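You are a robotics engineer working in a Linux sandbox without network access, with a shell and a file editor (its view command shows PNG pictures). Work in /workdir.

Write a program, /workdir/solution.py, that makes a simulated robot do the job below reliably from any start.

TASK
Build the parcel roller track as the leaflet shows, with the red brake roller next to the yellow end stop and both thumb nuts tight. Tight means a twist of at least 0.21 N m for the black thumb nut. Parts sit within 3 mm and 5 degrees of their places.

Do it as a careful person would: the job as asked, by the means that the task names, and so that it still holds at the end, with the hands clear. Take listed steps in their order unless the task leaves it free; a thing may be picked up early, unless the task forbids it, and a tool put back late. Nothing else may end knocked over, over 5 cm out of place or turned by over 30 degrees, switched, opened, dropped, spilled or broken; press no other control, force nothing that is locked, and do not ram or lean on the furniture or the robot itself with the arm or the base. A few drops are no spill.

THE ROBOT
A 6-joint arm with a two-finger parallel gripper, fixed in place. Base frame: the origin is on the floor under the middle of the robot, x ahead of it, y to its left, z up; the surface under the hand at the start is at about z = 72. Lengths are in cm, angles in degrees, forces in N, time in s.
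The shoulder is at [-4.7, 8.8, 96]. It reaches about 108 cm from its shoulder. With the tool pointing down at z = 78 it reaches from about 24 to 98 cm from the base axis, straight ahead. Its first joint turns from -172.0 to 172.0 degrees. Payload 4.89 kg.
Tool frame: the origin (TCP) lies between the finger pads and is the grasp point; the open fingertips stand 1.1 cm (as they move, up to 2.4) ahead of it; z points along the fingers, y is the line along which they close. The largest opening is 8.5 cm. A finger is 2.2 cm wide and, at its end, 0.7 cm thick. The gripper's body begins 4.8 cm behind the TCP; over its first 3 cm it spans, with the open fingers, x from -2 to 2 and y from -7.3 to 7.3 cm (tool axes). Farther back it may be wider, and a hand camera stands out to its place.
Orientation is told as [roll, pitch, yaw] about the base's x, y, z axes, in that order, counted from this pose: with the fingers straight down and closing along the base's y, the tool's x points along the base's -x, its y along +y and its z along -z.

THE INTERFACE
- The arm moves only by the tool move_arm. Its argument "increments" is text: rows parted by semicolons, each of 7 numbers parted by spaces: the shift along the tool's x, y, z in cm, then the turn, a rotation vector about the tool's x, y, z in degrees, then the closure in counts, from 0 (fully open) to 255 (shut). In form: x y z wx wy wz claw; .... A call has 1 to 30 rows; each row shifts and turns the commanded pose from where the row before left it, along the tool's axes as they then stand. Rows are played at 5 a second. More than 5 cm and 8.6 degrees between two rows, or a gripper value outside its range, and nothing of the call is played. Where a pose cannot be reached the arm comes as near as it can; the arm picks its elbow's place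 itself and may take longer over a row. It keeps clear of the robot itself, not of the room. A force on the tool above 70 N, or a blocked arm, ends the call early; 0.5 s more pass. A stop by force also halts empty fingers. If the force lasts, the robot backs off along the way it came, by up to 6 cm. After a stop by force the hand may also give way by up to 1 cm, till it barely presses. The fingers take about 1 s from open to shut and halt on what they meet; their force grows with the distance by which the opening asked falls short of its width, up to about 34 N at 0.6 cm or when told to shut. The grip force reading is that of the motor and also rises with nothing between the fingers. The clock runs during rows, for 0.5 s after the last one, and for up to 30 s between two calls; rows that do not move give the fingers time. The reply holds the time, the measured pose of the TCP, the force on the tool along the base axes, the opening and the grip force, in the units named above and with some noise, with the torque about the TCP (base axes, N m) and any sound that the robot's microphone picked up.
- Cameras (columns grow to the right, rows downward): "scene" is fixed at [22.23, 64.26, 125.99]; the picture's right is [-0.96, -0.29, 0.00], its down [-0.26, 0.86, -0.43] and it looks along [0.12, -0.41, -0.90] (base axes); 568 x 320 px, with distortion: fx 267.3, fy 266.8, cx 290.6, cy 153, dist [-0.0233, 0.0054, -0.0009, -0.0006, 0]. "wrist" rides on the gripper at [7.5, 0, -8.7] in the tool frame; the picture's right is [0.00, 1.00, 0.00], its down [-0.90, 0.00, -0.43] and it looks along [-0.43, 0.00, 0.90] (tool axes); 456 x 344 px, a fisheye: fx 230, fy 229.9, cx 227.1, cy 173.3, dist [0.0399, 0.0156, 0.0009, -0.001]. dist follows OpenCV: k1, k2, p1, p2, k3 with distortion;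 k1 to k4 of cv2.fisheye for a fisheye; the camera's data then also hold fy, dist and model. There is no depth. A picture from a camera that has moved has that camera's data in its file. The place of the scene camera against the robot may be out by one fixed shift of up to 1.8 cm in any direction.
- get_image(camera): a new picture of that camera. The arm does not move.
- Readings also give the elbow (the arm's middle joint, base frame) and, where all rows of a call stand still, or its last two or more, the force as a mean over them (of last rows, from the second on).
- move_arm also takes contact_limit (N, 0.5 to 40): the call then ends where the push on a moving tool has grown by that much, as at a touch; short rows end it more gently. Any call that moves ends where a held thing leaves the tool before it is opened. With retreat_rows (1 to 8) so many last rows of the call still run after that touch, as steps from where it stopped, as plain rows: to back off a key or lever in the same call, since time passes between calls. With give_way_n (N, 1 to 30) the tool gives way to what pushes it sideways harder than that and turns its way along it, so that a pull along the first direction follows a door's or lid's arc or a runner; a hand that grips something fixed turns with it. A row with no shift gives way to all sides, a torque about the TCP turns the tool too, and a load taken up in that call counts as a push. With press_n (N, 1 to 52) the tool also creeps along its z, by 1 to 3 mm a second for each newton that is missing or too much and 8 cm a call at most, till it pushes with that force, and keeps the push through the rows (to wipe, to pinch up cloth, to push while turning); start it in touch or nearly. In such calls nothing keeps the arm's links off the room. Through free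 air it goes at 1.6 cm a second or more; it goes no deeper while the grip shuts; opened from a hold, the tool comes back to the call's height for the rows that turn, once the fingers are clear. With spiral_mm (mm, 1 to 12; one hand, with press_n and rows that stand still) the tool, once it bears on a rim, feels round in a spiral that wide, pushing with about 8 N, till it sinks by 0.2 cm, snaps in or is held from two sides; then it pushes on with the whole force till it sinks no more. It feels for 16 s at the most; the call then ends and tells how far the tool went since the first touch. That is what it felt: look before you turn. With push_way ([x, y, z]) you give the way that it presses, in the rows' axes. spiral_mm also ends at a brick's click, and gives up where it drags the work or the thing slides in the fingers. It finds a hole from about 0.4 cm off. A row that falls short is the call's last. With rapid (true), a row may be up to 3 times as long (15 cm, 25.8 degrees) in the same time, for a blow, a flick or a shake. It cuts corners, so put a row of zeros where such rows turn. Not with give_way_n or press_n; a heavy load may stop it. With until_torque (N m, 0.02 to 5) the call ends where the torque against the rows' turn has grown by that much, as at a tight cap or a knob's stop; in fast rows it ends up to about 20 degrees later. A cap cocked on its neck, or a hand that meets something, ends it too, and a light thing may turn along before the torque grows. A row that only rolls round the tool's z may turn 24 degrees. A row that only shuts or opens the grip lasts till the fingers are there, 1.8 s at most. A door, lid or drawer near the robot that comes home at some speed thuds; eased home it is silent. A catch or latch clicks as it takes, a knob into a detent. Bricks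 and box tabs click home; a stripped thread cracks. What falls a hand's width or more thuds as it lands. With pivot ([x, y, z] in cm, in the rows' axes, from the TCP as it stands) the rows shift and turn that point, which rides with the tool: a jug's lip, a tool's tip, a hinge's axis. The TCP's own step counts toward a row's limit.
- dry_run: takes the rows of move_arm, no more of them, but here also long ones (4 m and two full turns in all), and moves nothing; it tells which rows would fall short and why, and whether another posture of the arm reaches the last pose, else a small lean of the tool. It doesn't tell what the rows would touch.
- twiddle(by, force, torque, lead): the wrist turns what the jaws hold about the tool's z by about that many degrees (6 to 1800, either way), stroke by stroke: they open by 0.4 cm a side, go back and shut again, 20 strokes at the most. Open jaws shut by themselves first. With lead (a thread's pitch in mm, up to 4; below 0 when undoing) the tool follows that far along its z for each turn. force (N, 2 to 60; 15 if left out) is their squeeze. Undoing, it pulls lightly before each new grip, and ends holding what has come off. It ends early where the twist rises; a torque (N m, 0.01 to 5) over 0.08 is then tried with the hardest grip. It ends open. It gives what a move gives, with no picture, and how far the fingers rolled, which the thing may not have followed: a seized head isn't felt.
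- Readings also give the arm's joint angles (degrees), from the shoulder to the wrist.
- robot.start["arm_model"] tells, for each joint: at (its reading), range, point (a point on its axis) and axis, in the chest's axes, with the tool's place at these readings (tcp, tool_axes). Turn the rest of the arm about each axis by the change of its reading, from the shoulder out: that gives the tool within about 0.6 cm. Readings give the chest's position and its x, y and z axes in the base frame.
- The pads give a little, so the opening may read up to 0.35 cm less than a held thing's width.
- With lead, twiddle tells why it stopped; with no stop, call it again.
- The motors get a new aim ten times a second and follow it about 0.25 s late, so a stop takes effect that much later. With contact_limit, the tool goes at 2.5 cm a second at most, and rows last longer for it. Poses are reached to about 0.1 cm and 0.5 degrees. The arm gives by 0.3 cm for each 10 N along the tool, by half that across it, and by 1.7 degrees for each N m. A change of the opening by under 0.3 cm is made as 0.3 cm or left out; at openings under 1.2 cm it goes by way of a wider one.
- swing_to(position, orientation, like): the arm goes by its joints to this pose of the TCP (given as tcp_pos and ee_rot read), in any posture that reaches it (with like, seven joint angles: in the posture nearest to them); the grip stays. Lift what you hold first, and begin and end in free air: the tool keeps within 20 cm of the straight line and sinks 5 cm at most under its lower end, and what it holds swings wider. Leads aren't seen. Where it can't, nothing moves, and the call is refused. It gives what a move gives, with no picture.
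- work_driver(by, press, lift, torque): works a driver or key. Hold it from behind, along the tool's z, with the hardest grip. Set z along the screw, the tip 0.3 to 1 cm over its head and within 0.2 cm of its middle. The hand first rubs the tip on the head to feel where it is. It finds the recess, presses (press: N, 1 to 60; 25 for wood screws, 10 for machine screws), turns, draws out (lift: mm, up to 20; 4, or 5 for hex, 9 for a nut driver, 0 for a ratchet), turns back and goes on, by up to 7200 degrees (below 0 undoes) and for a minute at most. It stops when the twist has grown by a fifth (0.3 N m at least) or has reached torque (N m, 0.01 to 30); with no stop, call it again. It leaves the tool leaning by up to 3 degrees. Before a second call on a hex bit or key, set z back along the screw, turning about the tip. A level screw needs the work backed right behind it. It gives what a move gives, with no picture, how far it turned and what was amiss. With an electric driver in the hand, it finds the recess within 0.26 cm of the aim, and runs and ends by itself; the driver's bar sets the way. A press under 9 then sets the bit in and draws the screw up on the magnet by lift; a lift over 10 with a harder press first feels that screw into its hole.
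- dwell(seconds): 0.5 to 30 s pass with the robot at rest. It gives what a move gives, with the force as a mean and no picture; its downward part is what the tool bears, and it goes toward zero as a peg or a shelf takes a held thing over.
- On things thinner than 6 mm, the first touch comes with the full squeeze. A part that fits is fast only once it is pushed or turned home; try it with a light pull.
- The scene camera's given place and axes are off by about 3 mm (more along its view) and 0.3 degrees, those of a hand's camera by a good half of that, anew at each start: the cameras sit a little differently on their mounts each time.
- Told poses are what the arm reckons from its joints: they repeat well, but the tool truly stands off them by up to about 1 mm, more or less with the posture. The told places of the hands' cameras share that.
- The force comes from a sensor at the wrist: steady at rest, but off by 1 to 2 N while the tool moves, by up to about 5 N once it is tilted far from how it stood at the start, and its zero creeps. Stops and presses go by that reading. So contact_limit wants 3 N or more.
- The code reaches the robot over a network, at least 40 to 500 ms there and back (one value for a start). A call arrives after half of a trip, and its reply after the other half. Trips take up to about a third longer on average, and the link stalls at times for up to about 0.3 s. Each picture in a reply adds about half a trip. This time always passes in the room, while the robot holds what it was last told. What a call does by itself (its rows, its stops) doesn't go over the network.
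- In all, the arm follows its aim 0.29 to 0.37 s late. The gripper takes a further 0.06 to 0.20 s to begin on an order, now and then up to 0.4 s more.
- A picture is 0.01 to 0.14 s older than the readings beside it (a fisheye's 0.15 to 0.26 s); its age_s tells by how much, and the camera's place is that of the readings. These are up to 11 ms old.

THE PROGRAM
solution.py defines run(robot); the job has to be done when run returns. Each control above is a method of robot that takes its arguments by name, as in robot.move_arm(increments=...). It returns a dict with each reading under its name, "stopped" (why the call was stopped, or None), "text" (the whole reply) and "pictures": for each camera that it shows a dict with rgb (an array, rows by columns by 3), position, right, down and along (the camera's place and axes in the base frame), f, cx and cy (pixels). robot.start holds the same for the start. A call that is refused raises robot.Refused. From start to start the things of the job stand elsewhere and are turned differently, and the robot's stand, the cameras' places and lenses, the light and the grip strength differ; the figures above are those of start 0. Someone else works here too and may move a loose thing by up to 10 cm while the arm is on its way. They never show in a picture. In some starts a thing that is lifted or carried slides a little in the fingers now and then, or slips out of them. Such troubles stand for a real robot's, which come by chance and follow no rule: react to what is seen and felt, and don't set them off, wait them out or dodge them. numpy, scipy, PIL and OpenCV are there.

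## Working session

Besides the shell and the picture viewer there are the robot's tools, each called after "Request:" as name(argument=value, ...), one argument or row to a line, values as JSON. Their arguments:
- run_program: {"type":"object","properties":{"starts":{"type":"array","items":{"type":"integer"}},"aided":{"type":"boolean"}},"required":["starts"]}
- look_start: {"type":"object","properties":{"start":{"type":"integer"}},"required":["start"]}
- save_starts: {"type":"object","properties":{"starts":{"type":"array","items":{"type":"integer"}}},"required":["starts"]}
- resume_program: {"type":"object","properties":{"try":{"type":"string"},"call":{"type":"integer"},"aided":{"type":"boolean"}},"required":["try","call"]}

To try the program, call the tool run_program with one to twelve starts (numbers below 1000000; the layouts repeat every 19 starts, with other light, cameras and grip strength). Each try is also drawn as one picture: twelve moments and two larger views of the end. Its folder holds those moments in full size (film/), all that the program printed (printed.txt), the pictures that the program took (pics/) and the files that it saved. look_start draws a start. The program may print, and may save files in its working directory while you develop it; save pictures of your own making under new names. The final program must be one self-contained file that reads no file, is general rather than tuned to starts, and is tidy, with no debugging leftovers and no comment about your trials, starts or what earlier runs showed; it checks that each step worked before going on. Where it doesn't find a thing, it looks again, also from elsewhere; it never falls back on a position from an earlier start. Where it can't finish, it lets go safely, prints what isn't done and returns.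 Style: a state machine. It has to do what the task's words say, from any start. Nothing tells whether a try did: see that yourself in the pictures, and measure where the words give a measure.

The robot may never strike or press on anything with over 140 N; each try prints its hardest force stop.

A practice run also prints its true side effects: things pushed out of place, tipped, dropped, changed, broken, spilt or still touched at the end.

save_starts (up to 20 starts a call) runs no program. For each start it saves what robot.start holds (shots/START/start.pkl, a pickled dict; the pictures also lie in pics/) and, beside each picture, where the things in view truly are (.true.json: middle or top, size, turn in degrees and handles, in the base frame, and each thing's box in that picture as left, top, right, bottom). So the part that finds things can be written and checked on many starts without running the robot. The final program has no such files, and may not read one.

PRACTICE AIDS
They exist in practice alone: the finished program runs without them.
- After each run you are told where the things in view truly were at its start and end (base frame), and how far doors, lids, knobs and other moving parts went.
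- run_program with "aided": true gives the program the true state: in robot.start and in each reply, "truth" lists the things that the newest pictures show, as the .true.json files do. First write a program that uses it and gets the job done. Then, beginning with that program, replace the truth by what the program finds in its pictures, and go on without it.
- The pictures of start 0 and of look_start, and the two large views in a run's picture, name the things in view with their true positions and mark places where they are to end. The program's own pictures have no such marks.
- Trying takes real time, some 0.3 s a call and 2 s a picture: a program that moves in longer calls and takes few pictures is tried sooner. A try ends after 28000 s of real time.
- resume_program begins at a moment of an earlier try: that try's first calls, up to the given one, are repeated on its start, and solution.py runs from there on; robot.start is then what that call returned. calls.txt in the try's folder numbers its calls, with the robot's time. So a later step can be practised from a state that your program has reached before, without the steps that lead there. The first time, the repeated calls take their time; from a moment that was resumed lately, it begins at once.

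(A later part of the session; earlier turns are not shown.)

Request:
run_program(
  starts=[1,2,3],
  aided=true,
)

```text
start 1: the program ran to its end; ended at 264 s after 169 calls; force stops 0; side effects: none; picture: runs/007_start1/film.png
truly, at the start (base frame, cm): roller track frame middle [60.2, 25.6, 76.8], turned -52.0 degrees; steel track roller middle [32.7, 63.0, 74.8], turned -49.0 degrees; steel track roller middle [40.0, 54.5, 74.8], turned -49.0 degrees; steel track roller middle [43.7, 50.3, 74.8], turned -49.0 degrees; steel track roller middle [47.3, 46.1, 74.8], turned -49.0 degrees; red brake roller middle [36.3, 58.8, 74.8], turned -49.0 degrees; yellow end stop middle [80.8, 13.1, 73.8], turned -44.0 degrees; black thumb nut middle [83.0, 5.3, 73.2], turned -134.0 degrees; black thumb nut middle [88.6, 11.0, 73.2], turned -134.0 degrees; end stop tray middle [83.3, 10.6, 72.4], turned -44.0 degrees; red tape gun middle [94.7, -2.3, 74.9], turned 47.0 degrees; new waybill label middle [99.7, -15.6, 79.5], turned -45.0 degrees
truly, at the end (base frame, cm): roller track frame middle [60.1, 25.6, 76.8], turned -52.0 degrees; steel track roller middle [61.7, 23.7, 75.8], turned -52.0 degrees; steel track roller middle [58.5, 27.8, 75.8], turned -52.0 degrees; steel track roller middle [55.2, 31.9, 75.8], turned -52.0 degrees; steel track roller middle [52.0, 36.0, 75.8], turned -52.0 degrees; red brake roller middle [64.8, 19.6, 75.8], turned -52.0 degrees; yellow end stop middle [68.7, 14.5, 78.4], turned -52.0 degrees; black thumb nut middle [64.7, 11.5, 81.3], turned -100.0 degrees; black thumb nut middle [72.6, 17.6, 81.3], turned -104.0 degrees; end stop tray middle [83.3, 10.6, 72.4], turned -44.0 degrees; roller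 track leaflet middle [86.8, 45.5, 85.3], turned -59.0 degrees; red tape gun middle [94.7, -2.3, 74.9], turned 47.0 degrees; new waybill label middle [99.7, -15.6, 79.5], turned -45.0 degrees; label feeder middle [101.5, -13.7, 75.7], turned -45.0 degrees
7.8] F[0.7, 1.1, 0.8] T[-0.18, 0.1, 0.01] w2.83 {'contact_limit': 5} ['stopped in row 10: the force on the tool changed by as much as was asked; the commanded pose now lies on the r']
  depth 0.72
   [146] pic down nut
   [147] move t=232.9 [64.69, 11.51, 83.03] [0.1, 0.0, 37.8] F[0.76, 0.95, 0.25] T[-0.14, 0.07, 0.03] w4.12  
   [148] move t=234.9 [64.67, 11.51, 88.39] [0.1, 0.0, 37.8] F[0.12, 0.15, -0.7] T[0.0, 0.06, 0.0] w4.12  
   [149] pic left nut
  result [('black thumb nut', array([13.9, -5. ,  9.4]), 0), ('black thumb nut', array([28.9, 13.6,  1.3]), 0)]
   [150] move t=237.6 [76.01, 5.0, 92.03] [0.1, 0.0, 37.8] F[-0.36, 0.94, 0.3] T[-0.16, -0.11, 0.03] w4.12  
   [151] pic survey nut
   [152] move t=240.7 [88.59, 10.97, 79.96] [-0.2, 0.0, 8.4] F[0.23, 0.38, -0.32] T[-0.05, -0.01, 0.01] w4.6  
   [153] pic hover nut
  part [0.01 0.02 0.  ] 0.0 0.57 31
   [154] move t=242.0 [88.59, 10.96, 78.48] [-0.2, 0.0, 8.4] F[0.2, 0.4, 0.1] T[-0.03, 0.02, 0.04] w4.6  
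   [155] move t=244.7 [88.6, 10.98, 74.97] [-0.2, 0.0, 8.4] F[0.63, 1.2, 0.59] T[-0.19, 0.06, 0.05] w4.6 {'contact_limit': 8} 
   [156] pic open nut
   [157] move t=246.6 [88.6, 10.98, 74.99] [-0.2, 0.0, 8.4] F[0.71, 1.17, 0.82] T[-0.18, 0.05, 0.04] w2.89  
   [158] move t=249.2 [88.63, 11.0, 85.44] [-0.2, 0.0, 8.4] F[-0.06, 0.53, -0.68] T[-0.05, 0.02, 0.02] w2.89  
   [159] pic lifted nut
   [160] move t=252.2 [72.63, 17.6, 85.4] [0.1, 0.2, 37.4] F[-0.08, 0.71, 0.01] T[-0.03, 0.01, 0.03] w2.89  
   [161] move t=253.9 [72.64, 17.6, 85.4] [0.1, 0.2, 37.4] F[0.22, 0.57, 0.05] T[-0.05, 0.03, 0.04] w2.89  
   [162] pic over nut
  refit [ 0.01 -0.02  0.  ] 0.13 0.82 93
   [163] move t=255.6 [72.64, 17.6, 85.4] [0.1, 0.2, 37.4] F[0.22, 0.59, 0.06] T[-0.05, 0.03, 0.03] w2.89  
   [164] move t=257.1 [72.64, 17.6, 85.39] [0.1, 0.2, 37.9] F[0.33, 0.59, -0.22] T[-0.07, 0.03, 0.03] w2.89  
   [165] move t=259.7 [72.59, 17.59, 83.09] [0.0, 0.2, 37.9] F[-0.7, -0.1, 1.1] T[0.01, 0.01, 0.04] w2.89 {'contact_limit': 5} ['stopped in row 10: the force on the tool changed by as much as was asked; the commanded pose now lies on the r']
  depth 0.7
   [166] pic down nut
   [167] move t=261.2 [72.69, 17.61, 83.09] [0.0, 0.2, 37.9] F[0.11, -0.15, 0.22] T[0.09, 0.0, 0.04] w4.12  
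   [168] move t=263.3 [72.62, 17.61, 88.42] [0.0, 0.2, 37.9] F[-0.04, 0.28, -0.68] T[-0.02, 0.0, 0.02] w4.12  
   [169] pic left nut
  result [('black thumb nut', array([13.9, -5. ,  9.4]), 0), ('black thumb nut', array([13.9,  4.9,  9.4]), 0)]

start 2: the program ran to its end; ended at 295 s after 167 calls; force stops 0; side effects: none; picture: runs/007_start2/film.png
truly, at the start (base frame, cm): roller track frame middle [45.8, 68.4, 76.8], turned 1.0 degrees; steel track roller middle [0.5, 64.2, 74.8], turned 10.0 degrees; steel track roller middle [11.5, 66.2, 74.8], turned 10.0 degrees; steel track roller middle [17.0, 67.2, 74.8], turned 10.0 degrees; steel track roller middle [22.5, 68.3, 74.8], turned 10.0 degrees; red brake roller middle [6.0, 65.2, 74.8], turned 10.0 degrees; yellow end stop middle [68.0, 65.0, 73.8], turned 0.0 degrees; black thumb nut middle [75.0, 61.0, 73.2], turned -90.0 degrees; black thumb nut middle [75.0, 69.0, 73.2], turned -90.0 degrees
truly, at the end (base frame, cm): roller track frame middle [45.8, 68.4, 76.8], turned 1.0 degrees; steel track roller middle [48.2, 68.4, 75.8], turned 1.0 degrees; steel track roller middle [43.0, 68.4, 75.8], turned 1.0 degrees; steel track roller middle [37.8, 68.3, 75.8], turned 1.0 degrees; steel track roller middle [32.6, 68.3, 75.8], turned 1.0 degrees; red brake roller middle [53.4, 68.4, 75.8], turned 1.0 degrees; yellow end stop middle [59.7, 68.6, 78.4], turned 0.0 degrees; black thumb nut middle [59.6, 73.6, 81.3], turned -43.0 degrees; black thumb nut middle [59.8, 63.6, 81.3], turned -46.0 degrees; end stop tray middle [71.5, 65.0, 72.4], turned 0.0 degrees; roller track leaflet middle [46.3, 93.8, 85.3], turned -2.0 degrees; red tape gun middle [88.6, 65.3, 74.9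], turned 92.0 degrees
 0.03, -0.01] w2.81 {'contact_limit': 5} ['stopped in row 10: the force on the tool changed by as much as was asked; the commanded pose now lies on the r']
  depth 0.71
   [144] pic down nut
   [145] move t=259.2 [59.82, 62.84, 83.32] [0.1, -20.0, 90.7] F[0.27, -0.02, 0.16] T[-0.02, 0.04, 0.01] w4.1  
   [146] move t=261.4 [59.82, 62.84, 88.64] [0.1, -20.0, 90.7] F[0.39, -0.18, 0.16] T[0.02, 0.1, 0.03] w4.1  
   [147] pic left nut
  result [('black thumb nut', array([29.1, -7.8,  1.2]), 0), ('black thumb nut', array([13.9, -4.9,  9.3]), 0)]
   [148] move t=264.6 [71.83, 68.7, 92.04] [0.1, -20.0, 90.7] F[0.31, 0.16, 0.75] T[-0.02, 0.0, 0.0] w4.1  
   [149] pic survey nut
   [150] move t=268.7 [75.02, 61.09, 80.04] [-0.1, -8.2, 43.1] F[-0.22, -0.08, 0.13] T[0.0, -0.05, 0.01] w4.61  
   [151] pic hover nut
  part [ 0.02 -0.03  0.  ] -0.0 0.71 39
   [152] move t=270.5 [74.9, 60.82, 78.63] [-0.1, -8.3, 43.1] F[-0.3, 0.1, 0.4] T[-0.02, -0.04, 0.02] w4.61  
   [153] move t=273.3 [74.87, 60.82, 75.12] [-0.1, -8.2, 43.1] F[0.45, 0.23, 0.42] T[-0.04, 0.06, 0.03] w4.61 {'contact_limit': 8} 
   [154] pic open nut
   [155] move t=275.6 [74.87, 60.83, 75.14] [-0.1, -8.3, 43.1] F[0.47, 0.32, 0.6] T[-0.09, 0.05, 0.02] w2.81  
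   [156] move t=278.4 [74.86, 60.83, 85.64] [-0.1, -8.2, 43.1] F[0.13, 0.03, 0.08] T[-0.02, 0.01, 0.01] w2.81  
   [157] pic lifted nut
   [158] move t=282.1 [59.63, 73.32, 85.61] [0.0, -8.2, 91.2] F[0.15, 0.26, 0.13] T[0.01, 0.08, 0.02] w2.81  
   [159] move t=283.9 [59.64, 73.32, 85.51] [0.0, -8.2, 91.2] F[0.78, 0.03, -0.07] T[0.0, 0.1, 0.01] w2.81  
   [160] pic over nut
  refit [-0.    0.02  0.  ] -0.09 0.72 74
   [161] move t=286.0 [59.64, 73.32, 85.51] [0.0, -8.2, 91.2] F[0.75, 0.07, -0.09] T[0.01, 0.11, 0.02] w2.81  
   [162] move t=287.6 [59.64, 73.33, 85.51] [0.0, -8.2, 90.7] F[0.38, -0.21, 0.18] T[0.03, 0.04, 0.01] w2.81  
   [163] move t=290.5 [59.71, 73.32, 83.3] [-0.1, -8.2, 90.7] F[0.8, 0.5, 0.7] T[-0.07, 0.01, 0.01] w2.81 {'contact_limit': 5} ['stopped in row 10: the force on the tool changed by as much as was asked; the commanded pose now lies on the r']
  depth 0.76
   [164] pic down nut
   [165] move t=292.6 [59.7, 73.32, 83.3] [-0.1, -8.2, 90.7] F[0.3, 0.36, 0.29] T[-0.05, 0.05, 0.01] w4.1  
   [166] move t=294.8 [59.7, 73.33, 88.56] [-0.1, -8.2, 90.7] F[0.19, -0.15, 0.01] T[-0.03, 0.02, 0.0] w4.1  
   [167] pic left nut
  result [('black thumb nut', array([13.8,  5.1,  9.3]), 0), ('black thumb nut', array([13.9, -4.9,  9.3]), 0)]

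start 3: the program ran to its end; ended at 276 s after 187 calls; force stops 0; side effects: none; picture: runs/007_start3/film.png
truly, at the start (base frame, cm): roller track frame middle [39.8, 69.1, 76.8], turned -4.0 degrees; steel track roller middle [-5.2, 67.6, 74.8], turned -10.0 degrees; steel track roller middle [5.8, 65.8, 74.8], turned -10.0 degrees; steel track roller middle [11.4, 64.8, 74.8], turned -10.0 degrees; steel track roller middle [16.9, 63.9, 74.8], turned -10.0 degrees; red brake roller middle [0.3, 66.7, 74.8], turned -10.0 degrees; yellow end stop middle [63.0, 63.3, 73.8], turned 1.0 degrees; black thumb nut middle [70.0, 59.4, 73.2], turned -89.0 degrees; black thumb nut middle [69.9, 67.4, 73.2], turned -89.0 degrees; roller cradle middle [5.8, 65.8, 73.8], turned -10.0 degrees
truly, at the end (base frame, cm): roller track frame middle [39.8, 69.1, 76.8], turned -3.0 degrees; steel track roller middle [42.2, 69.0, 75.8], turned -3.0 degrees; steel track roller middle [37.0, 69.3, 75.8], turned -3.0 degrees; steel track roller middle [31.8, 69.6, 75.8], turned -3.0 degrees; steel track roller middle [26.7, 69.9, 75.8], turned -4.0 degrees; red brake roller middle [47.4, 68.7, 75.8], turned -3.0 degrees; yellow end stop middle [53.7, 68.3, 78.4], turned -4.0 degrees; black thumb nut middle [54.0, 73.3, 81.3], turned -48.0 degrees; black thumb nut middle [53.4, 63.3, 81.3], turned -53.0 degrees; roller track leaflet middle [49.0, 92.6, 85.3], turned -5.0 degrees; end stop tray middle [66.5, 63.4, 72.4], turned 1.0 degrees; red tape gun middle [83.6, 65.4, 74.9], turned 92.0 degrees; new brown carton back bottom flap middle [60.5, 72.1, 51.2], turned to 0.0 degrees (shut 90.0, open 0.0); new brown carton right bottom flap middle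 [64.0, 72.5, 50.5], turned to -0.0 degrees (shut 90.0, open 0.0); new brown carton front bottom flap middle [43.5, 72.1, 50.2], turned to 0.0 degrees (shut 90.0, open 0.0); new brown carton left bottom flap middle [40.0, 72.5, 50.9], turned to 0.0 degrees (shut 90.0, open 0.0)
truly, parts that move: new brown carton left bottom flap turns from 90 (shut) to 0 (open) degrees: 0 at the start, 0 to 0 on the way, 0 at the end; new brown carton front bottom flap turns from 90 (shut) to 0 (open) degrees: 0 at the start, 0 to 0 on the way, 0 at the end; new brown carton back bottom flap turns from 90 (shut) to 0 (open) degrees: 0 at the start, 0 to 0 on the way, 0 at the end; new brown carton right bottom flap turns from 90 (shut) to 0 (open) degrees: -0 at the start, -0 to -0 on the way, -0 at the end
, 63.45, 88.46] [-0.2, -0.3, 86.3] F[0.03, 0.33, -0.04] T[-0.07, 0.0, -0.03] w4.12  
   [166] pic left nut
  result [('black thumb nut', array([30.7, -7.9,  1.1]), 0), ('black thumb nut', array([13.9, -5. ,  9.2]), 0)]
   [167] move t=246.3 [65.84, 67.59, 91.92] [0.2, -7.9, 86.4] F[0.02, 0.45, 0.39] T[-0.05, -0.07, 0.0] w4.12  
   [168] pic survey nut
   [169] move t=249.6 [70.0, 59.42, 79.98] [-0.2, 0.1, 44.0] F[0.4, 0.52, 0.07] T[-0.09, 0.05, -0.02] w4.6  
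   [170] pic hover nut
  part [0.04 0.01 0.  ] -0.0 0.67 36
   [171] move t=250.7 [70.0, 59.44, 78.49] [-0.2, 0.2, 44.0] F[0.2, 0.3, 0.2] T[-0.07, 0.03, -0.01] w4.6  
   [172] move t=253.3 [70.01, 59.44, 74.99] [-0.2, 0.1, 44.0] F[0.18, 0.45, 0.11] T[-0.04, 0.04, 0.0] w4.6 {'contact_limit': 8} 
   [173] pic open nut
   [174] move t=255.0 [70.02, 59.45, 74.89] [-0.2, 0.2, 44.0] F[0.11, 0.49, 0.34] T[-0.08, 0.02, 0.0] w2.81  
   [175] move t=257.6 [70.06, 59.46, 85.45] [0.0, 0.5, 44.0] F[0.12, 0.26, -0.16] T[-0.04, 0.05, -0.02] w2.81  
   [176] pic lifted nut
   [177] move t=260.9 [54.01, 73.4, 85.44] [0.0, 0.3, 86.3] F[0.3, 0.2, -0.11] T[-0.02, 0.07, 0.0] w2.81  
   [178] move t=262.4 [54.01, 73.39, 85.24] [0.0, 0.3, 86.3] F[0.29, 0.19, -0.01] T[-0.03, 0.06, -0.02] w2.81  
   [179] pic over nut
  refit [-0.03  0.03  0.  ] 0.16 0.75 87
   [180] move t=264.0 [53.94, 73.5, 85.25] [0.0, 0.3, 86.3] F[0.33, 0.13, 0.0] T[-0.04, 0.05, -0.01] w2.81  
   [181] move t=265.4 [54.02, 73.4, 85.26] [0.0, 0.3, 86.3] F[0.41, 0.07, 0.07] T[0.02, 0.04, -0.01] w2.81  
   [182] move t=267.4 [54.05, 73.32, 83.83] [0.0, 0.3, 86.3] F[0.4, 0.0, -0.7] T[-0.06, 0.04, -0.02] w2.81 {'contact_limit': 5} ['stopped in row 8: the force on the tool changed by as much as was asked; the commanded pose now lies on the ro']
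  depth 1.54
   [183] pic down nut
EVENT spiral
   [184] move t=273.1 [54.03, 73.26, 83.06] [0.0, -0.3, 86.4] F[1.1, -1.46, 6.63] T[-0.07, 0.03, 0.01] w2.81 {'press_n': 8, 'spiral_mm': 3} ['the tool went since the first touch: [0.0, -0.02, 0.0]', 'stopped in row 10: it sank and bears again, or is held from two sides; the commanded pose is now the measured ']
  depth 0.77
   [185] move t=274.3 [54.03, 73.26, 83.06] [0.0, -0.3, 86.4] F[0.17, 0.64, 0.48] T[-0.07, 0.03, 0.0] w4.08  
   [186] move t=276.2 [54.01, 73.24, 88.23] [0.0, -0.2, 86.4] F[0.11, 0.15, -0.1] T[-0.01, 0.02, -0.02] w4.08  
   [187] pic left nut
  result [('black thumb nut', array([13.9,  4.9,  9.2]), 0), ('black thumb nut', array([13.9, -5.1,  9.2]), 0)]
```

```bash
cd /workdir && ls && ls src dev runs && wc -l src/*.py dev/*.py && cat src/a_head.py src/b_view.py
```

```text
dev
pics
runs
shots
solution.py
src
start0
tmp
dev:
base.py
cam.py
collect.py
e1.py
e2.py
e3.py
e4.py
meas.py
meas2.py
mont.py
wrap.py

runs:
002_start1
003_start0
004_start0
005_start0
006_start0
007_start1
007_start2
007_start3

src:
a_head.py
b_view.py
c_fit.py
d_find.py
e_arm.py
   88 src/a_head.py
  173 src/b_view.py
  201 src/c_fit.py
   28 src/d_find.py
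  132 src/e_arm.py
   50 dev/base.py
   28 dev/cam.py
  111 dev/collect.py
   19 dev/e1.py
   30 dev/e2.py
   19 dev/e3.py
   18 dev/e4.py
  114 dev/meas.py
   59 dev/meas2.py
   10 dev/mont.py
   25 dev/wrap.py
 1105 total
"""Builds the parcel roller track: four steel rollers, the red brake roller, the end stop, two thumb nuts.

The parts are found by fitting their shapes to the edges in the wrist camera's pictures.
Lengths are in cm, angles in degrees, forces in N.
"""
from collections import namedtuple

import cv2
import numpy as np
from scipy.spatial.transform import Rotation

X, Y, Z = np.eye(3)
TOOL_DOWN = np.diag([-1.0, 1.0, -1.0])
BENCH_Z = 72.0

# The frame: origin on the bench under its middle, x towards the end stop.
RAIL_END, RAIL_IN, RAIL_OUT, RAIL_TOP = 16.0, 8.2, 8.7, 5.0
SLOTS = (-13.2, -8.0, -2.8, 2.4, 7.6)
SLOT_FLOOR, SLOT_HALF, SLOT_MOUTH = 3.4, 0.47, 0.74
SHELF_START, PLATE_TOP = 11.8, 1.0
STUD_X, STUD_Y, STUD_TOP, STUD_RADIUS = 13.9, 5.0, 9.6, 0.4

# The loose parts: origin in the middle, y along a roller or the stop, z along a hole.
ROLLER_RADIUS, ROLLER_HALF, CAP_END, AXLE_RADIUS, AXLE_END = 1.6, 7.6, 7.9, 0.38, 9.47
STOP_HALF, HOLE_RADIUS = np.array([1.5, 7.8, 1.4]), 0.45
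NUT_RADIUS, NUT_HALF, BORE_RADIUS = 1.42, 0.8, 0.39


# ---------------------------------------------------------------- geometry

def unit(v):
    return v / (np.linalg.norm(v, axis=-1, keepdims=True) + 1e-12)


def wrap(angle, period=360.0):
    return (angle + period / 2) % period - period / 2


def turn(axis, degrees):
    return Rotation.from_rotvec(unit(np.asarray(axis, float)) * degrees, degrees=True).as_matrix()


def heading(v):
    return float(np.degrees(np.arctan2(v[1], v[0])))


def angle_between(a, b):
    return float(np.degrees(np.arccos(np.clip(unit(a) @ unit(b), -1, 1))))


class Pose(namedtuple("Pose", "p R")):
    """A place and the axes (columns of R) of a thing."""

    @staticmethod
    def upright(p, yaw=0.0):
        return Pose(np.array(p, float), turn(Z, yaw))

    @staticmethod
    def tool(p, yaw, pitch=0.0, roll=0.0):
        R = Rotation.from_euler("xyz", [roll, pitch, yaw], degrees=True).as_matrix()
        return Pose(np.array(p, float), R @ TOOL_DOWN)

    @property
    def yaw(self):
        return heading(self.R[:, 0])

    def tool_angles(self):
        return Rotation.from_matrix(self.R @ TOOL_DOWN).as_euler("xyz", degrees=True)

    def to_world(self, points):
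        return np.asarray(points, float) @ self.R.T + self.p

    def to_local(self, points):
        return (np.asarray(points, float) - self.p) @ self.R

    def __matmul__(self, other):
        return Pose(self.to_world(other.p), self.R @ other.R)

    def inverse(self):
        return Pose(-self.p @ self.R, self.R.T)

    def shifted(self, by):
        return Pose(self.p + by, self.R)

    def at_height(self, z):
        return Pose(np.array([self.p[0], self.p[1], z]), self.R)


# ---------------------------------------------------------------- pictures

# Outline of one finger with its links in the wrist picture, at three openings:
# pixels to the side of and below the picture's centre, at a focal length of 230.
FINGER_OPENINGS = (0.0, 4.5, 8.5)
FINGER_OUTLINES = np.array([
    [(0, 19), (0, 50), (0, 95), (0, 180), (230, 180), (195, 145), (65, 67), (28, 60), (25, 30), (13, 19)],
    [(41, 21), (40, 52), (48, 95), (48, 180), (230, 180), (220, 160), (130, 66), (78, 62), (67, 32), (54, 21)],
    [(81, 29), (76, 57), (94, 109), (60, 180), (240, 180), (230, 150), (185, 79), (130, 76), (113, 42), (95, 29)],
], float)
PALM_ROW = 130


class View:
    """A picture with its camera. `mount` corrects the camera's place and axes, `white` its colour cast."""

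    def __init__(self, picture, opening=None, mount=None, white=None):
        self.rgb = np.asarray(picture["rgb"], np.float32)
        self.focal = np.array([picture["f"], picture.get("fy", picture["f"])], float)
        self.centre = np.array([picture["cx"], picture["cy"]], float)
        self.dist = np.array(list(picture.get("dist", [])) + [0.0] * 5, float)[:5]
        self.fisheye = picture.get("model") == "fisheye"
        axes = np.array([picture["right"], picture["down"], picture["along"]], float)
        self.told_axes = Rotation.from_matrix(axes).as_matrix()
        self.told_eye = np.array(picture["position"], float)
        self.remount(np.zeros(6) if mount is None else mount)
        self.clear = self._clear_pixels(opening)
        smooth = cv2.GaussianBlur(self.rgb, (0, 0), 0.8)
        self.white = grey_tint(smooth[self.clear > 0]) if white is None else white
        self.colour = smooth / self.white

    def remount(self, mount):
        self.eye = self.told_eye + mount[:3] @ self.told_axes
        self.axes = Rotation.from_rotvec(mount[3:]).as_matrix().T @ self.told_axes

    def _clear_pixels(self, opening):
        """1 where the room is seen, 0 on the gripper, the picture's border and the lens's dark corners."""
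        rows, cols = self.rgb.shape[:2]
        clear = np.zeros((rows, cols), np.uint8)
        clear[3:-3, 3:-3] = 1
        if opening is not None:
            scale = self.focal[0] / 230
            outline = np.apply_along_axis(lambda v: np.interp(opening, FINGER_OPENINGS, v), 0, FINGER_OUTLINES)
            hand = np.zeros_like(clear)
            for side in (-1, 1):
                cv2.fillPoly(hand, [np.round(self.centre + scale * outline * [side, 1]).astype(np.int32)], 1)
            hand[int(self.centre[1] + scale * PALM_ROW):] = 1
            v, u = np.mgrid[:rows, :cols]
            hand[np.hypot(u - self.centre[0], v - self.centre[1]) > scale * 262] = 1
            clear[cv2.dilate(hand, np.ones((11, 11), np.uint8)) > 0] = 0
        return clear.astype(np.float32)

    def project(self, points):
        q = (points - self.eye) @ self.axes.T
        k = self.dist
        if self.fisheye:
            r = np.hypot(q[..., 0], q[..., 1]) + 1e-9
            t = np.arctan2(r, q[..., 2])
            t2 = t * t
            plane = q[..., :2] * (t * (1 + t2 * (k[0] + t2 * (k[1] + t2 * (k[2] + t2 * k[3])))) / r)[..., None]
        else:
            x, y = np.moveaxis(np.clip(q[..., :2] / np.maximum(q[..., 2:], 1e-3), -2.2, 2.2), -1, 0)
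            r2 = x * x + y * y
            gain = 1 + r2 * (k[0] + r2 * (k[1] + r2 * k[4]))
            plane = np.stack([x * gain + 2 * k[2] * x * y + k[3] * (r2 + 2 * x * x),
                              y * gain + 2 * k[3] * x * y + k[2] * (r2 + 2 * y * y)], -1)
        return self.centre + self.focal * plane

    @staticmethod
    def sample(image, pixels, method=cv2.INTER_LINEAR):
        grid = np.asarray(pixels, np.float32)
        flat = grid.reshape(-1, grid.shape[-2] if grid.ndim > 2 else 1, 2)
        values = cv2.remap(image, flat[..., 0], flat[..., 1], method)
        return values.reshape(grid.shape[:-1] + image.shape[2:])

    def sees(self, points):
        return self.sample(self.clear, self.project(points)) > 0.99

    def read(self, image, points):
        """Values of an image of this view at points in the room, and whether those are in sight."""
        pixels = self.project(points)
        return self.sample(image, pixels), self.sample(self.clear, pixels) > 0.99


def grey_tint(pixels):
    """The colour cast of the grey things among these pixels, as gains with a mean of 1."""
    gains = pixels / (pixels.mean(1, keepdims=True) + 1e-3)
    grey = (np.ptp(gains, axis=1) < 0.4) & (pixels.mean(1) >= np.median(pixels.mean(1)))
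    return np.median(gains[grey], axis=0).astype(np.float32) if grey.sum() > 50 else np.ones(3, np.float32)


def ramp(value, low, high):
    return np.clip((value - low) / (high - low), 0, 1).astype(np.float32)


def shares(colour):
    return np.moveaxis(colour / (colour.sum(-1, keepdims=True) + 12), -1, 0)


def blue(colour):
    r, g, b = shares(colour)
    return ramp(b - r, 0.13, 0.22) * ramp(b - g, 0.07, 0.13)


def yellow(colour):
    r, g, b = shares(colour)
    return ramp(g - b, 0.15, 0.22) * ramp(g / (r + 1e-3), 0.66, 0.74)


def red(colour):
    r, g, b = shares(colour)
    return ramp(r - g, 0.17, 0.27) * ramp(b / (g + 1e-3), 0.55, 0.75)


def wood(colour):
    r, g, b = shares(colour)
    return ramp(r - b, 0.08, 0.16) * ramp(g - b, 0.02, 0.06) * ramp(g / (r + 1e-3), 0.5, 0.6)


def level_grid(centre, z, radius, step):
    """Points of a level square; the first index runs along y, the second along x."""
    ticks = np.arange(-round(radius / step), round(radius / step) + 1) * step
    x, y = np.meshgrid(centre[0] + ticks, centre[1] + ticks)
    return np.stack([x, y, np.full_like(x, z)], -1)


def patch(x_range, y_range, step=0.5):
    xs, ys = (np.linspace(a, b, int(round((b - a) / step)) + 1) for a, b in (x_range, y_range))
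    return np.stack(np.meshgrid(xs, ys), -1).reshape(-1, 2)


def stencil(points, yaw, step):
    """A filter kernel that takes the mean over these level points, turned by yaw."""
    cells = np.round(points @ turn(Z, yaw)[:2, :2].T / step).astype(int)
    half = np.abs(cells).max()
    kernel = np.zeros((2 * half + 1, 2 * half + 1), np.float32)
    np.add.at(kernel, (cells[:, 1] + half, cells[:, 0] + half), 1.0 / len(points))
    return kernel


def best_places(scores, grid, yaws, count, apart, yaw_apart=360.0, period=360.0):
    """The highest peaks of scores[yaw, y, x], as (score, pose)."""
    scores, found = scores.copy(), []
    for _ in range(count):
        k, i, j = np.unravel_index(scores.argmax(), scores.shape)
        if not np.isfinite(scores[k, i, j]):
            break
        found.append((float(scores[k, i, j]), Pose.upright(grid[i, j], yaws[k])))
        near = np.linalg.norm(grid - grid[i, j], axis=-1) < apart
        alike = np.abs(wrap(np.asarray(yaws) - yaws[k], period)) < yaw_apart
        scores[alike[:, None, None] & near] = -np.inf
    return found


def match_colours(views, pattern, centre, radius, step, yaws):
    """Scores a pattern of (colour, height, level points, weight) at all places and yaws round a centre."""
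    extent = max(np.linalg.norm(points, axis=1).max() for _, _, points, _ in pattern)
    scores = 0
    for colour, height, points, weight in pattern:
        grid = level_grid(centre, centre[2] + height, radius + extent, step)
        total, count = np.zeros((2,) + grid.shape[:2], np.float32)
        for view in views:
            values, seen = view.read(colour(view.colour), grid)
            total += values * seen
            count += seen
        layer = total / np.maximum(count, 1)
        scores = scores + weight * np.array([cv2.filter2D(layer, -1, stencil(points, yaw, step),
                                                          borderType=cv2.BORDER_CONSTANT) for yaw in yaws])
    grid = level_grid(centre, centre[2], radius + extent, step)
    scores[:, np.linalg.norm(grid[..., :2] - centre[:2], axis=-1) > radius] = -np.inf
    return scores, grid
```

```bash
cd /workdir && cat src/c_fit.py src/d_find.py src/e_arm.py
```

```text
# ---------------------------------------------------------------- shapes and their fit to a picture's edges

def segment(a, b, spacing):
    """Samples of an edge: rows of point and direction."""
    a, b = np.array(a, float), np.array(b, float)
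    count = max(1, int(round(np.linalg.norm(b - a) / spacing)))
    share = (np.arange(count)[:, None] + 0.5) / count
    return np.hstack([a + share * (b - a), np.tile(unit(b - a), (count, 1))])


def circle(centre, axis, radius, count, eye=None):
    """Samples of a circle; with an eye, of the arc of a cylinder's rim that faces it."""
    angles = np.arange(count)[:, None] * 2 * np.pi / count
    outward = np.cos(angles) * X + np.sin(angles) * np.cross(axis, X)
    samples = np.hstack([centre + radius * outward, np.cross(axis, outward)])
    if eye is None:
        return samples
    return samples[(unit(eye - samples[:, :3]) * outward).sum(1) > 0.15]


def cylinder_sides(a, b, radius, eye, spacing):
    """Samples of the two lines where a cylinder's outline runs for this eye."""
    axis = unit(b - a)
    sight = eye - a - axis * ((eye - a) @ axis)
    sine = min(radius / (np.linalg.norm(sight) + 1e-9), 0.99)
    offsets = [radius * (sine * unit(sight) + side * np.sqrt(1 - sine ** 2) * np.cross(axis, unit(sight)))
               for side in (-1, 1)]
    return np.vstack([segment(a + o, b + o, spacing) for o in offsets])


def behind_boxes(points, eye, boxes, margin):
    """Which points are hidden from the eye by boxes (low and high corner), grown by a margin."""
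    sight = eye - points
    sight = np.where(np.abs(sight) < 1e-9, 1e-9, sight)[:, None]
    low = (boxes[:, 0] - margin - points[:, None]) / sight
    high = (boxes[:, 1] + margin - points[:, None]) / sight
    enter, leave = np.minimum(low, high).max(-1), np.maximum(low, high).min(-1)
    return ((enter < leave) & (leave > 0) & (enter < 1)).any(1)


class FrameShape:
    colour = staticmethod(blue)

    def __init__(self):
        edges, boxes = [], []
        for side in (-1, 1):
            for y, end in ((side * RAIL_IN, SHELF_START), (side * RAIL_OUT, RAIL_END)):
                marks = [-RAIL_END] + [x + d * SLOT_MOUTH for x in SLOTS for d in (-1, 1)] + [end]
                edges += [segment([a + 0.2, y, RAIL_TOP], [b - 0.2, y, RAIL_TOP], 0.7)
                          for a, b in zip(marks[::2], marks[1::2])]
                edges += [segment([x, y, 1.0], [x, y, RAIL_TOP - 0.2], 0.7) for x in (-RAIL_END, RAIL_END)]
                for x in SLOTS:
                    edges.append(segment([x - 0.2, y, SLOT_FLOOR], [x + 0.2, y, SLOT_FLOOR], 0.4))
                    edges += [segment([x + d, y, SLOT_FLOOR + 0.3], [x + d, y, RAIL_TOP - 0.4], 0.3)
                              for d in (-SLOT_HALF, SLOT_HALF)]
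            low, high = sorted((side * RAIL_IN, side * RAIL_OUT))
            marks = [-RAIL_END] + [x + d * SLOT_HALF for x in SLOTS for d in (-1, 1)] + [RAIL_END]
            edges += [segment([x, low, RAIL_TOP], [x, high, RAIL_TOP], 0.5)
                      for x in [-RAIL_END] + [x + d * SLOT_MOUTH for x in SLOTS for d in (-1, 1)]]
            boxes += [[[a, low, 0], [b, high, RAIL_TOP]] for a, b in zip(marks[::2], marks[1::2])]
            boxes.append([[-RAIL_END, low, 0], [RAIL_END, high, SLOT_FLOOR]])
        for x, z in ((-15, PLATE_TOP), (-11, PLATE_TOP), (SHELF_START, RAIL_TOP), (RAIL_END, RAIL_TOP)):
            edges.append(segment([x, -7.9, z], [x, 7.9, z], 0.6))
        boxes += [[[-15, -RAIL_IN, 0], [-11, RAIL_IN, PLATE_TOP]], [[11, -RAIL_IN, 0], [15, RAIL_IN, PLATE_TOP]],
                  [[SHELF_START, -RAIL_OUT, RAIL_TOP - 0.7], [RAIL_END, RAIL_OUT, RAIL_TOP]]]
        self.edges, self.boxes = np.vstack(edges), np.array(boxes, float)

    def outline(self, eye):
        return self.edges[~behind_boxes(self.edges[:, :3], eye, self.boxes, -0.03)]


class RollerShape:
    colour = None
    boxes = np.array([[[-1.6, -CAP_END, -1.1], [1.6, CAP_END, 1.1]], [[-1.1, -CAP_END, -1.6], [1.1, CAP_END, 1.6]],
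                      [[-0.4, -AXLE_END, -0.4], [0.4, AXLE_END, 0.4]]])

    @staticmethod
    def outline(eye):
        edges = [cylinder_sides(-7.3 * Y, 7.3 * Y, ROLLER_RADIUS, eye, 0.6)]
        for end in (-Y, Y):
            edges.append(circle(ROLLER_HALF * end, Y, ROLLER_RADIUS, 36, eye))
            axle = np.vstack([cylinder_sides((CAP_END + 0.2) * end, (AXLE_END - 0.15) * end, AXLE_RADIUS, eye, 0.25),
                              circle(AXLE_END * end, Y, AXLE_RADIUS - 0.05, 12, eye)])
            edges.append(axle[~behind_boxes(axle[:, :3], eye, RollerShape.boxes[:2], 0.0)])
        return np.vstack(edges)


class StopShape:
    colour = staticmethod(yellow)
    boxes = np.array([[-STOP_HALF, STOP_HALF]])

    @staticmethod
    def outline(eye):
        edges = []
        for along in range(3):
            a, b = (along + 1) % 3, (along + 2) % 3
            for corner in np.array([(i, j) for i in (-1, 1) for j in (-1, 1)]):
                if (corner * eye[[a, b]] > STOP_HALF[[a, b]]).any():
                    ends = np.zeros((2, 3))
                    ends[:, [a, b]] = corner * STOP_HALF[[a, b]]
                    ends[:, along] = np.array([-1, 1]) * (STOP_HALF[along] - 0.15)
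                    edges.append(segment(*ends, 0.6 if along == 1 else 0.3))
        return np.vstack(edges + [StopShape.holes(eye)])

    @staticmethod
    def holes(eye):
        face = np.sign(eye[2]) * STOP_HALF[2] * Z
        return np.vstack([circle(face + y * Y, Z, HOLE_RADIUS, 14) for y in (-STUD_Y, STUD_Y)])


class NutShape:
    colour = None
    boxes = np.array([[[-1.42, -0.9, -NUT_HALF], [1.42, 0.9, NUT_HALF]], [[-0.9, -1.42, -NUT_HALF], [0.9, 1.42, NUT_HALF]]])

    @staticmethod
    def outline(eye):
        face = np.sign(eye[2]) * NUT_HALF * Z
        return np.vstack([circle(face, Z, NUT_RADIUS, 32), circle(face, Z, BORE_RADIUS, 12),
                          circle(-face, Z, NUT_RADIUS, 32, eye)])


FRAME, ROLLER, STOP, NUT = FrameShape(), RollerShape(), StopShape(), NutShape()

Fit = namedtuple("Fit", "pose support count mount")
Edges = namedtuple("Edges", "points slopes offsets found")


def visible_outline(view, shape, pose, others):
    """The shape's edge samples in the room that neither the gripper nor other things (shape, pose) hide."""
    outline = shape.outline(pose.to_local(view.eye))
    points, directions = pose.to_world(outline[:, :3]), outline[:, 3:] @ pose.R.T
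    seen = view.sees(points) if len(points) else np.zeros(0, bool)
    for other, place in others:
        seen &= ~behind_boxes(place.to_local(points), place.to_local(view.eye), other.boxes, 0.08)
    return points[seen], directions[seen]


def find_edges(view, shape, pose, others, reach):
    """Looks across each edge sample, up to `reach` pixels away, for the picture's edge."""
    points, directions = visible_outline(view, shape, pose, others)
    if not len(points):
        return Edges(points, points, np.zeros(0), np.zeros(0, bool))
    pixels = view.project(points)
    along = unit(view.project(points + 0.01 * directions) - pixels)
    across = along[:, ::-1] * [-1, 1]
    slopes = np.stack([((view.project(points + 0.01 * axis) - pixels) * across).sum(1) for axis in (X, Y, Z)], 1) / 0.01
    steps = np.arange(-reach - 1, reach + 1.01, 0.5)
    lines = pixels[:, None] + steps[:, None] * across[:, None]
    profile = sum(view.sample(view.rgb, lines + k * along[:, None], cv2.INTER_CUBIC) for k in (-1, 0, 1)) / 3
    change = np.linalg.norm(profile[:, 2:] - profile[:, :-2], axis=2)
    strength = (change / (2.0 + 0.02 * profile[:, 1:-1].mean(2)))[:, 1:-1]
    peaks = (change[:, 1:-1] > change[:, :-2]) & (change[:, 1:-1] >= change[:, 2:]) & (strength > 1)
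    if shape.colour is not None:
        tint = shape.colour(view.sample(view.colour, lines))
        peaks &= cv2.dilate(tint, np.ones((1, 9), np.uint8))[:, 2:-2] > 0.3
    rating = peaks * np.sqrt(strength) * np.exp(-(steps[2:-2] / reach) ** 2)
    best, rows = rating.argmax(1) + 1, np.arange(len(points))
    before, peak, after = (change[rows, best + k] for k in (-1, 0, 1))
    offsets = steps[best + 1] + 0.25 * (before - after) / np.minimum(before - 2 * peak + after, -1e-6)
    return Edges(points, slopes, offsets, rating.max(1) > 0)


LEVEL = (3.0, 3.0, 0.0, 0.0, 0.0, 10.0)
LEVEL_ANY_HEIGHT = (3.0, 3.0, 1.0, 0.0, 0.0, 10.0)
MOUNT_SPREAD = np.array([0.2, 0.2, 0.2, 0.004, 0.004, 0.004])


def fit_shape(views, shape, pose, spread, others=(), reaches=(5, 4, 3, 2, 2), mount=None):
    """Moves a shape till its outline lies on the pictures' edges.

    `spread` tells how far it may shift along and turn about its own axes (0: not at all).
    Given a `mount`, the camera's seat on the gripper is worked out as well.
    `support` is the share of the outline that ends on an edge.
    """
    spread = np.r_[spread[:3], np.radians(spread[3:]), MOUNT_SPREAD * (mount is not None)]
    moved = np.zeros(12)
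    for reach in reaches:
        rows, offsets = [], []
        for view in views:
            edges = find_edges(view, shape, pose, others, reach)
            points, slopes = edges.points[edges.found], edges.slopes[edges.found]
            rows.append(np.hstack([slopes @ pose.R, np.cross(points - pose.p, slopes) @ pose.R,
                                   -slopes @ view.axes.T, -np.cross(points - view.eye, slopes) @ view.axes.T]))
            offsets.append(edges.offsets[edges.found])
        rows, offsets = np.vstack(rows) * spread, np.concatenate(offsets)
        step = np.zeros(12)
        for width in np.geomspace(reach, 0.2 * reach, 6):
            weights = 1 / (1 + ((offsets - rows @ step) / width) ** 2) ** 2
            step = np.linalg.solve(rows.T @ (rows * weights[:, None]) + np.eye(12), rows.T @ (weights * offsets) - moved)
        moved += step
        step = step * spread
        pose = pose @ Pose(step[:3], Rotation.from_rotvec(step[3:6]).as_matrix())
        if mount is not None:
            mount = mount + step[6:]
            for view in views:
                view.remount(mount)
    final = [find_edges(view, shape, pose, others, 2) for view in views]
    hits = np.concatenate([edges.found & (np.abs(edges.offsets) < 0.8) for edges in final])
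    return Fit(pose, float(hits.sum() / max(len(hits), 1)), int(hits.sum()), mount)


# ---------------------------------------------------------------- finding the things

def both_sides(points):
    return np.vstack([points, points * [1, -1]])


def frame_pattern(rollers_in, stop_on):
    rails = both_sides(patch((-15.5, 15.5), (8.45, 8.45)))
    around = np.vstack([both_sides(patch((-14, 14), (12.5, 13.5), 1)), patch((19, 20), (-8, 8), 1),
                        patch((-20, -19), (-8, 8), 1)])
    pattern = [(blue, RAIL_TOP - 0.3, rails, 0.25), (blue, 2.5, rails, 0.15),
               (blue, 1.0, patch((-7, 6), (-3, 3), 1), -0.5), (blue, RAIL_TOP, around, -0.5)]
    if stop_on:
        pattern.append((yellow, RAIL_TOP + 2 * STOP_HALF[2], patch((12.9, 14.9), (-7, 7)), 0.35))
    else:
        pattern.append((blue, RAIL_TOP, patch((12.3, 15.5), (-8, 8)), 0.35))
    if not rollers_in:
        pattern.append((blue, PLATE_TOP, patch((-14.5, -11.5), (-7, 7)), 0.25))
    return pattern


def guess_frame(views, centre, radius, step, count, rollers_in=False, stop_on=False):
    """Likely poses of the frame by its colour, as (score, pose)."""
    yaws = np.arange(0, 360, 8 * step)
    scores, grid = match_colours(views, frame_pattern(rollers_in, stop_on), centre, radius, step, yaws)
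    return best_places(scores, grid, yaws, count, 4 * step, 30)


# ---------------------------------------------------------------- the arm

FULL_OPENING = 8.5
ELBOW, LAST_JOINT = 3, 6


class Blocked(Exception):
    """The arm stopped short on a way that should have been free."""


class Arm:
    """Moves the tool to poses in the base frame and keeps track of the pose last commanded."""

    def __init__(self, robot):
        self.robot = robot
        self.reading = robot.start
        self.aim = self.pose
        self.claw = self.counts(self.opening)
        model = robot.start["arm_model"]
        self.chest = Pose(np.array(robot.start["chest position"], float), np.array(robot.start["chest axes"], float).T)
        self.joint_zero, self.joint_range = np.array(model["at"], float), np.array(model["range"], float)
        self.joint_points, self.joint_axes = np.array(model["point"], float), np.array(model["axis"], float)
        self.tool_zero = Pose(np.array(model["tcp"], float), Rotation.from_matrix(np.array(model["tool_axes"]).T).as_matrix())

    @property
    def pose(self):
        roll, pitch, yaw = self.reading["ee_rot"]
        return Pose.tool(self.reading["tcp_pos"], yaw, pitch, roll)

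    @property
    def opening(self):
        return float(self.reading["width"])

    @property
    def joints(self):
        return np.array(self.reading["joint angles"], float)

    @staticmethod
    def counts(opening):
        return int(np.clip(round(255 * (1 - opening / FULL_OPENING)), 0, 255))

    def bearing(self, point):
        """The first joint's angle with the tool over this point."""
        offset = point - self.chest.to_world(self.joint_points[0])
        sideways = abs((self.tool_zero.p - self.joint_points[0]) @ self.joint_axes[1])
        return heading(offset) - np.degrees(np.arcsin(min(sideways / max(np.hypot(*offset[:2]), 1e-6), 1)))

    def forward(self, joints):
        """The tool's pose and its Jacobian (per degree)."""
        link, points, axes = self.chest, [], []
        for point, axis, change in zip(self.joint_points, self.joint_axes, joints - self.joint_zero):
            points.append(link.to_world(point))
            axes.append(link.R @ axis)
            R = turn(axis, change)
            link = link @ Pose(point - R @ point, R)
        tool = link @ self.tool_zero
        return tool, np.hstack([np.radians(np.cross(axes, tool.p - np.array(points))), axes]).T

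    def reaches(self, pose, elbow_margin=16.0):
        """Whether the arm gets there with its elbow still bent by so much."""
        joints = self.joint_zero.copy()
        joints[0] = self.bearing(pose.p)
        joints[LAST_JOINT] = wrap(joints[0] - pose.tool_angles()[2])
        low, high = self.joint_range.T.copy()
        low[ELBOW] = elbow_margin
        for _ in range(40):
            tool, jacobian = self.forward(joints)
            miss = np.r_[pose.p - tool.p, Rotation.from_matrix(pose.R @ tool.R.T).as_rotvec(degrees=True)]
            if np.abs(miss).max() < 0.03:
                return True
            step = jacobian.T @ np.linalg.solve(jacobian @ jacobian.T + 1e-4 * np.eye(6), miss)
            joints = np.clip(joints + step / max(1, np.abs(step).max() / 20), low, high)
        return False

    def _rows(self, targets, step):
        """Rows along straight lines; the hand turns the way round that keeps its last joint in range."""
        rows, pose = [], self.aim
        angles = pose.tool_angles()
        told_yaw = self.joints[0] - self.joints[LAST_JOINT]
        angles[2] = told_yaw + wrap(angles[2] - told_yaw)
        for target in targets:
            start, goal = pose.p, target.tool_angles()
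            goal[2] = self.bearing(target.p) + wrap(goal[2] - self.bearing(target.p))
            count = int(max(1, np.ceil(np.linalg.norm(target.p - start) / step), np.ceil(np.abs(goal - angles).sum() / 8)))
            for share in np.arange(1, count + 1) / count:
                roll, pitch, yaw = angles + share * (goal - angles)
                following = Pose.tool(start + share * (target.p - start), yaw, pitch, roll)
                change = pose.inverse() @ following
                rows.append(np.r_[change.p, Rotation.from_matrix(change.R).as_rotvec(degrees=True)])
                pose = following
            angles = goal
        return rows

    def play(self, rows, **options):
        """Plays rows with the present grip; returns why the arm stopped early, or None."""
        for first in range(0, len(rows), 30):
            text = "; ".join(" ".join(f"{v:.4f}" for v in row) + f" {self.claw}" for row in rows[first:first + 30])
            self.reading = self.robot.move_arm(increments=text, **options)
            if self.reading["stopped"]:
                return self.reading["stopped"]
        return None

    def resync(self):
        self.aim = self.pose

    def move(self, *targets, step=4.0, rest=2, **options):
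        """Goes through the poses; returns why the arm stopped early, or None."""
        stopped = self.play(self._rows(targets, step) + [np.zeros(6)] * rest, **options)
        self.aim = targets[-1]
        miss = self.aim.inverse() @ self.pose
        if stopped or (rest and (np.abs(miss.p).max() > 0.12 or Rotation.from_matrix(miss.R).magnitude() > 0.011)):
            self.resync()
        return stopped

    def align(self, target):
        """Goes to a near pose and trims away what the readings still show of an error."""
        goal = target
        for _ in range(4):
            stopped = self.move(goal, step=1.5)
            shift = target.p - self.pose.p
            twist = Rotation.from_matrix(target.R @ self.pose.R.T).as_rotvec(degrees=True)
            shift, twist = shift * (np.abs(shift) > [0.055, 0.055, 0.3]), twist * (np.abs(twist) > 0.31)
            if stopped or not (shift.any() or twist.any()):
                break
            goal = Pose(self.aim.p + 0.8 * shift, Rotation.from_rotvec(0.8 * twist, degrees=True).as_matrix() @ self.aim.R)
        return stopped

    def grip(self, opening):
        self.claw = self.counts(opening)
        self.play([np.zeros(6)])
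```

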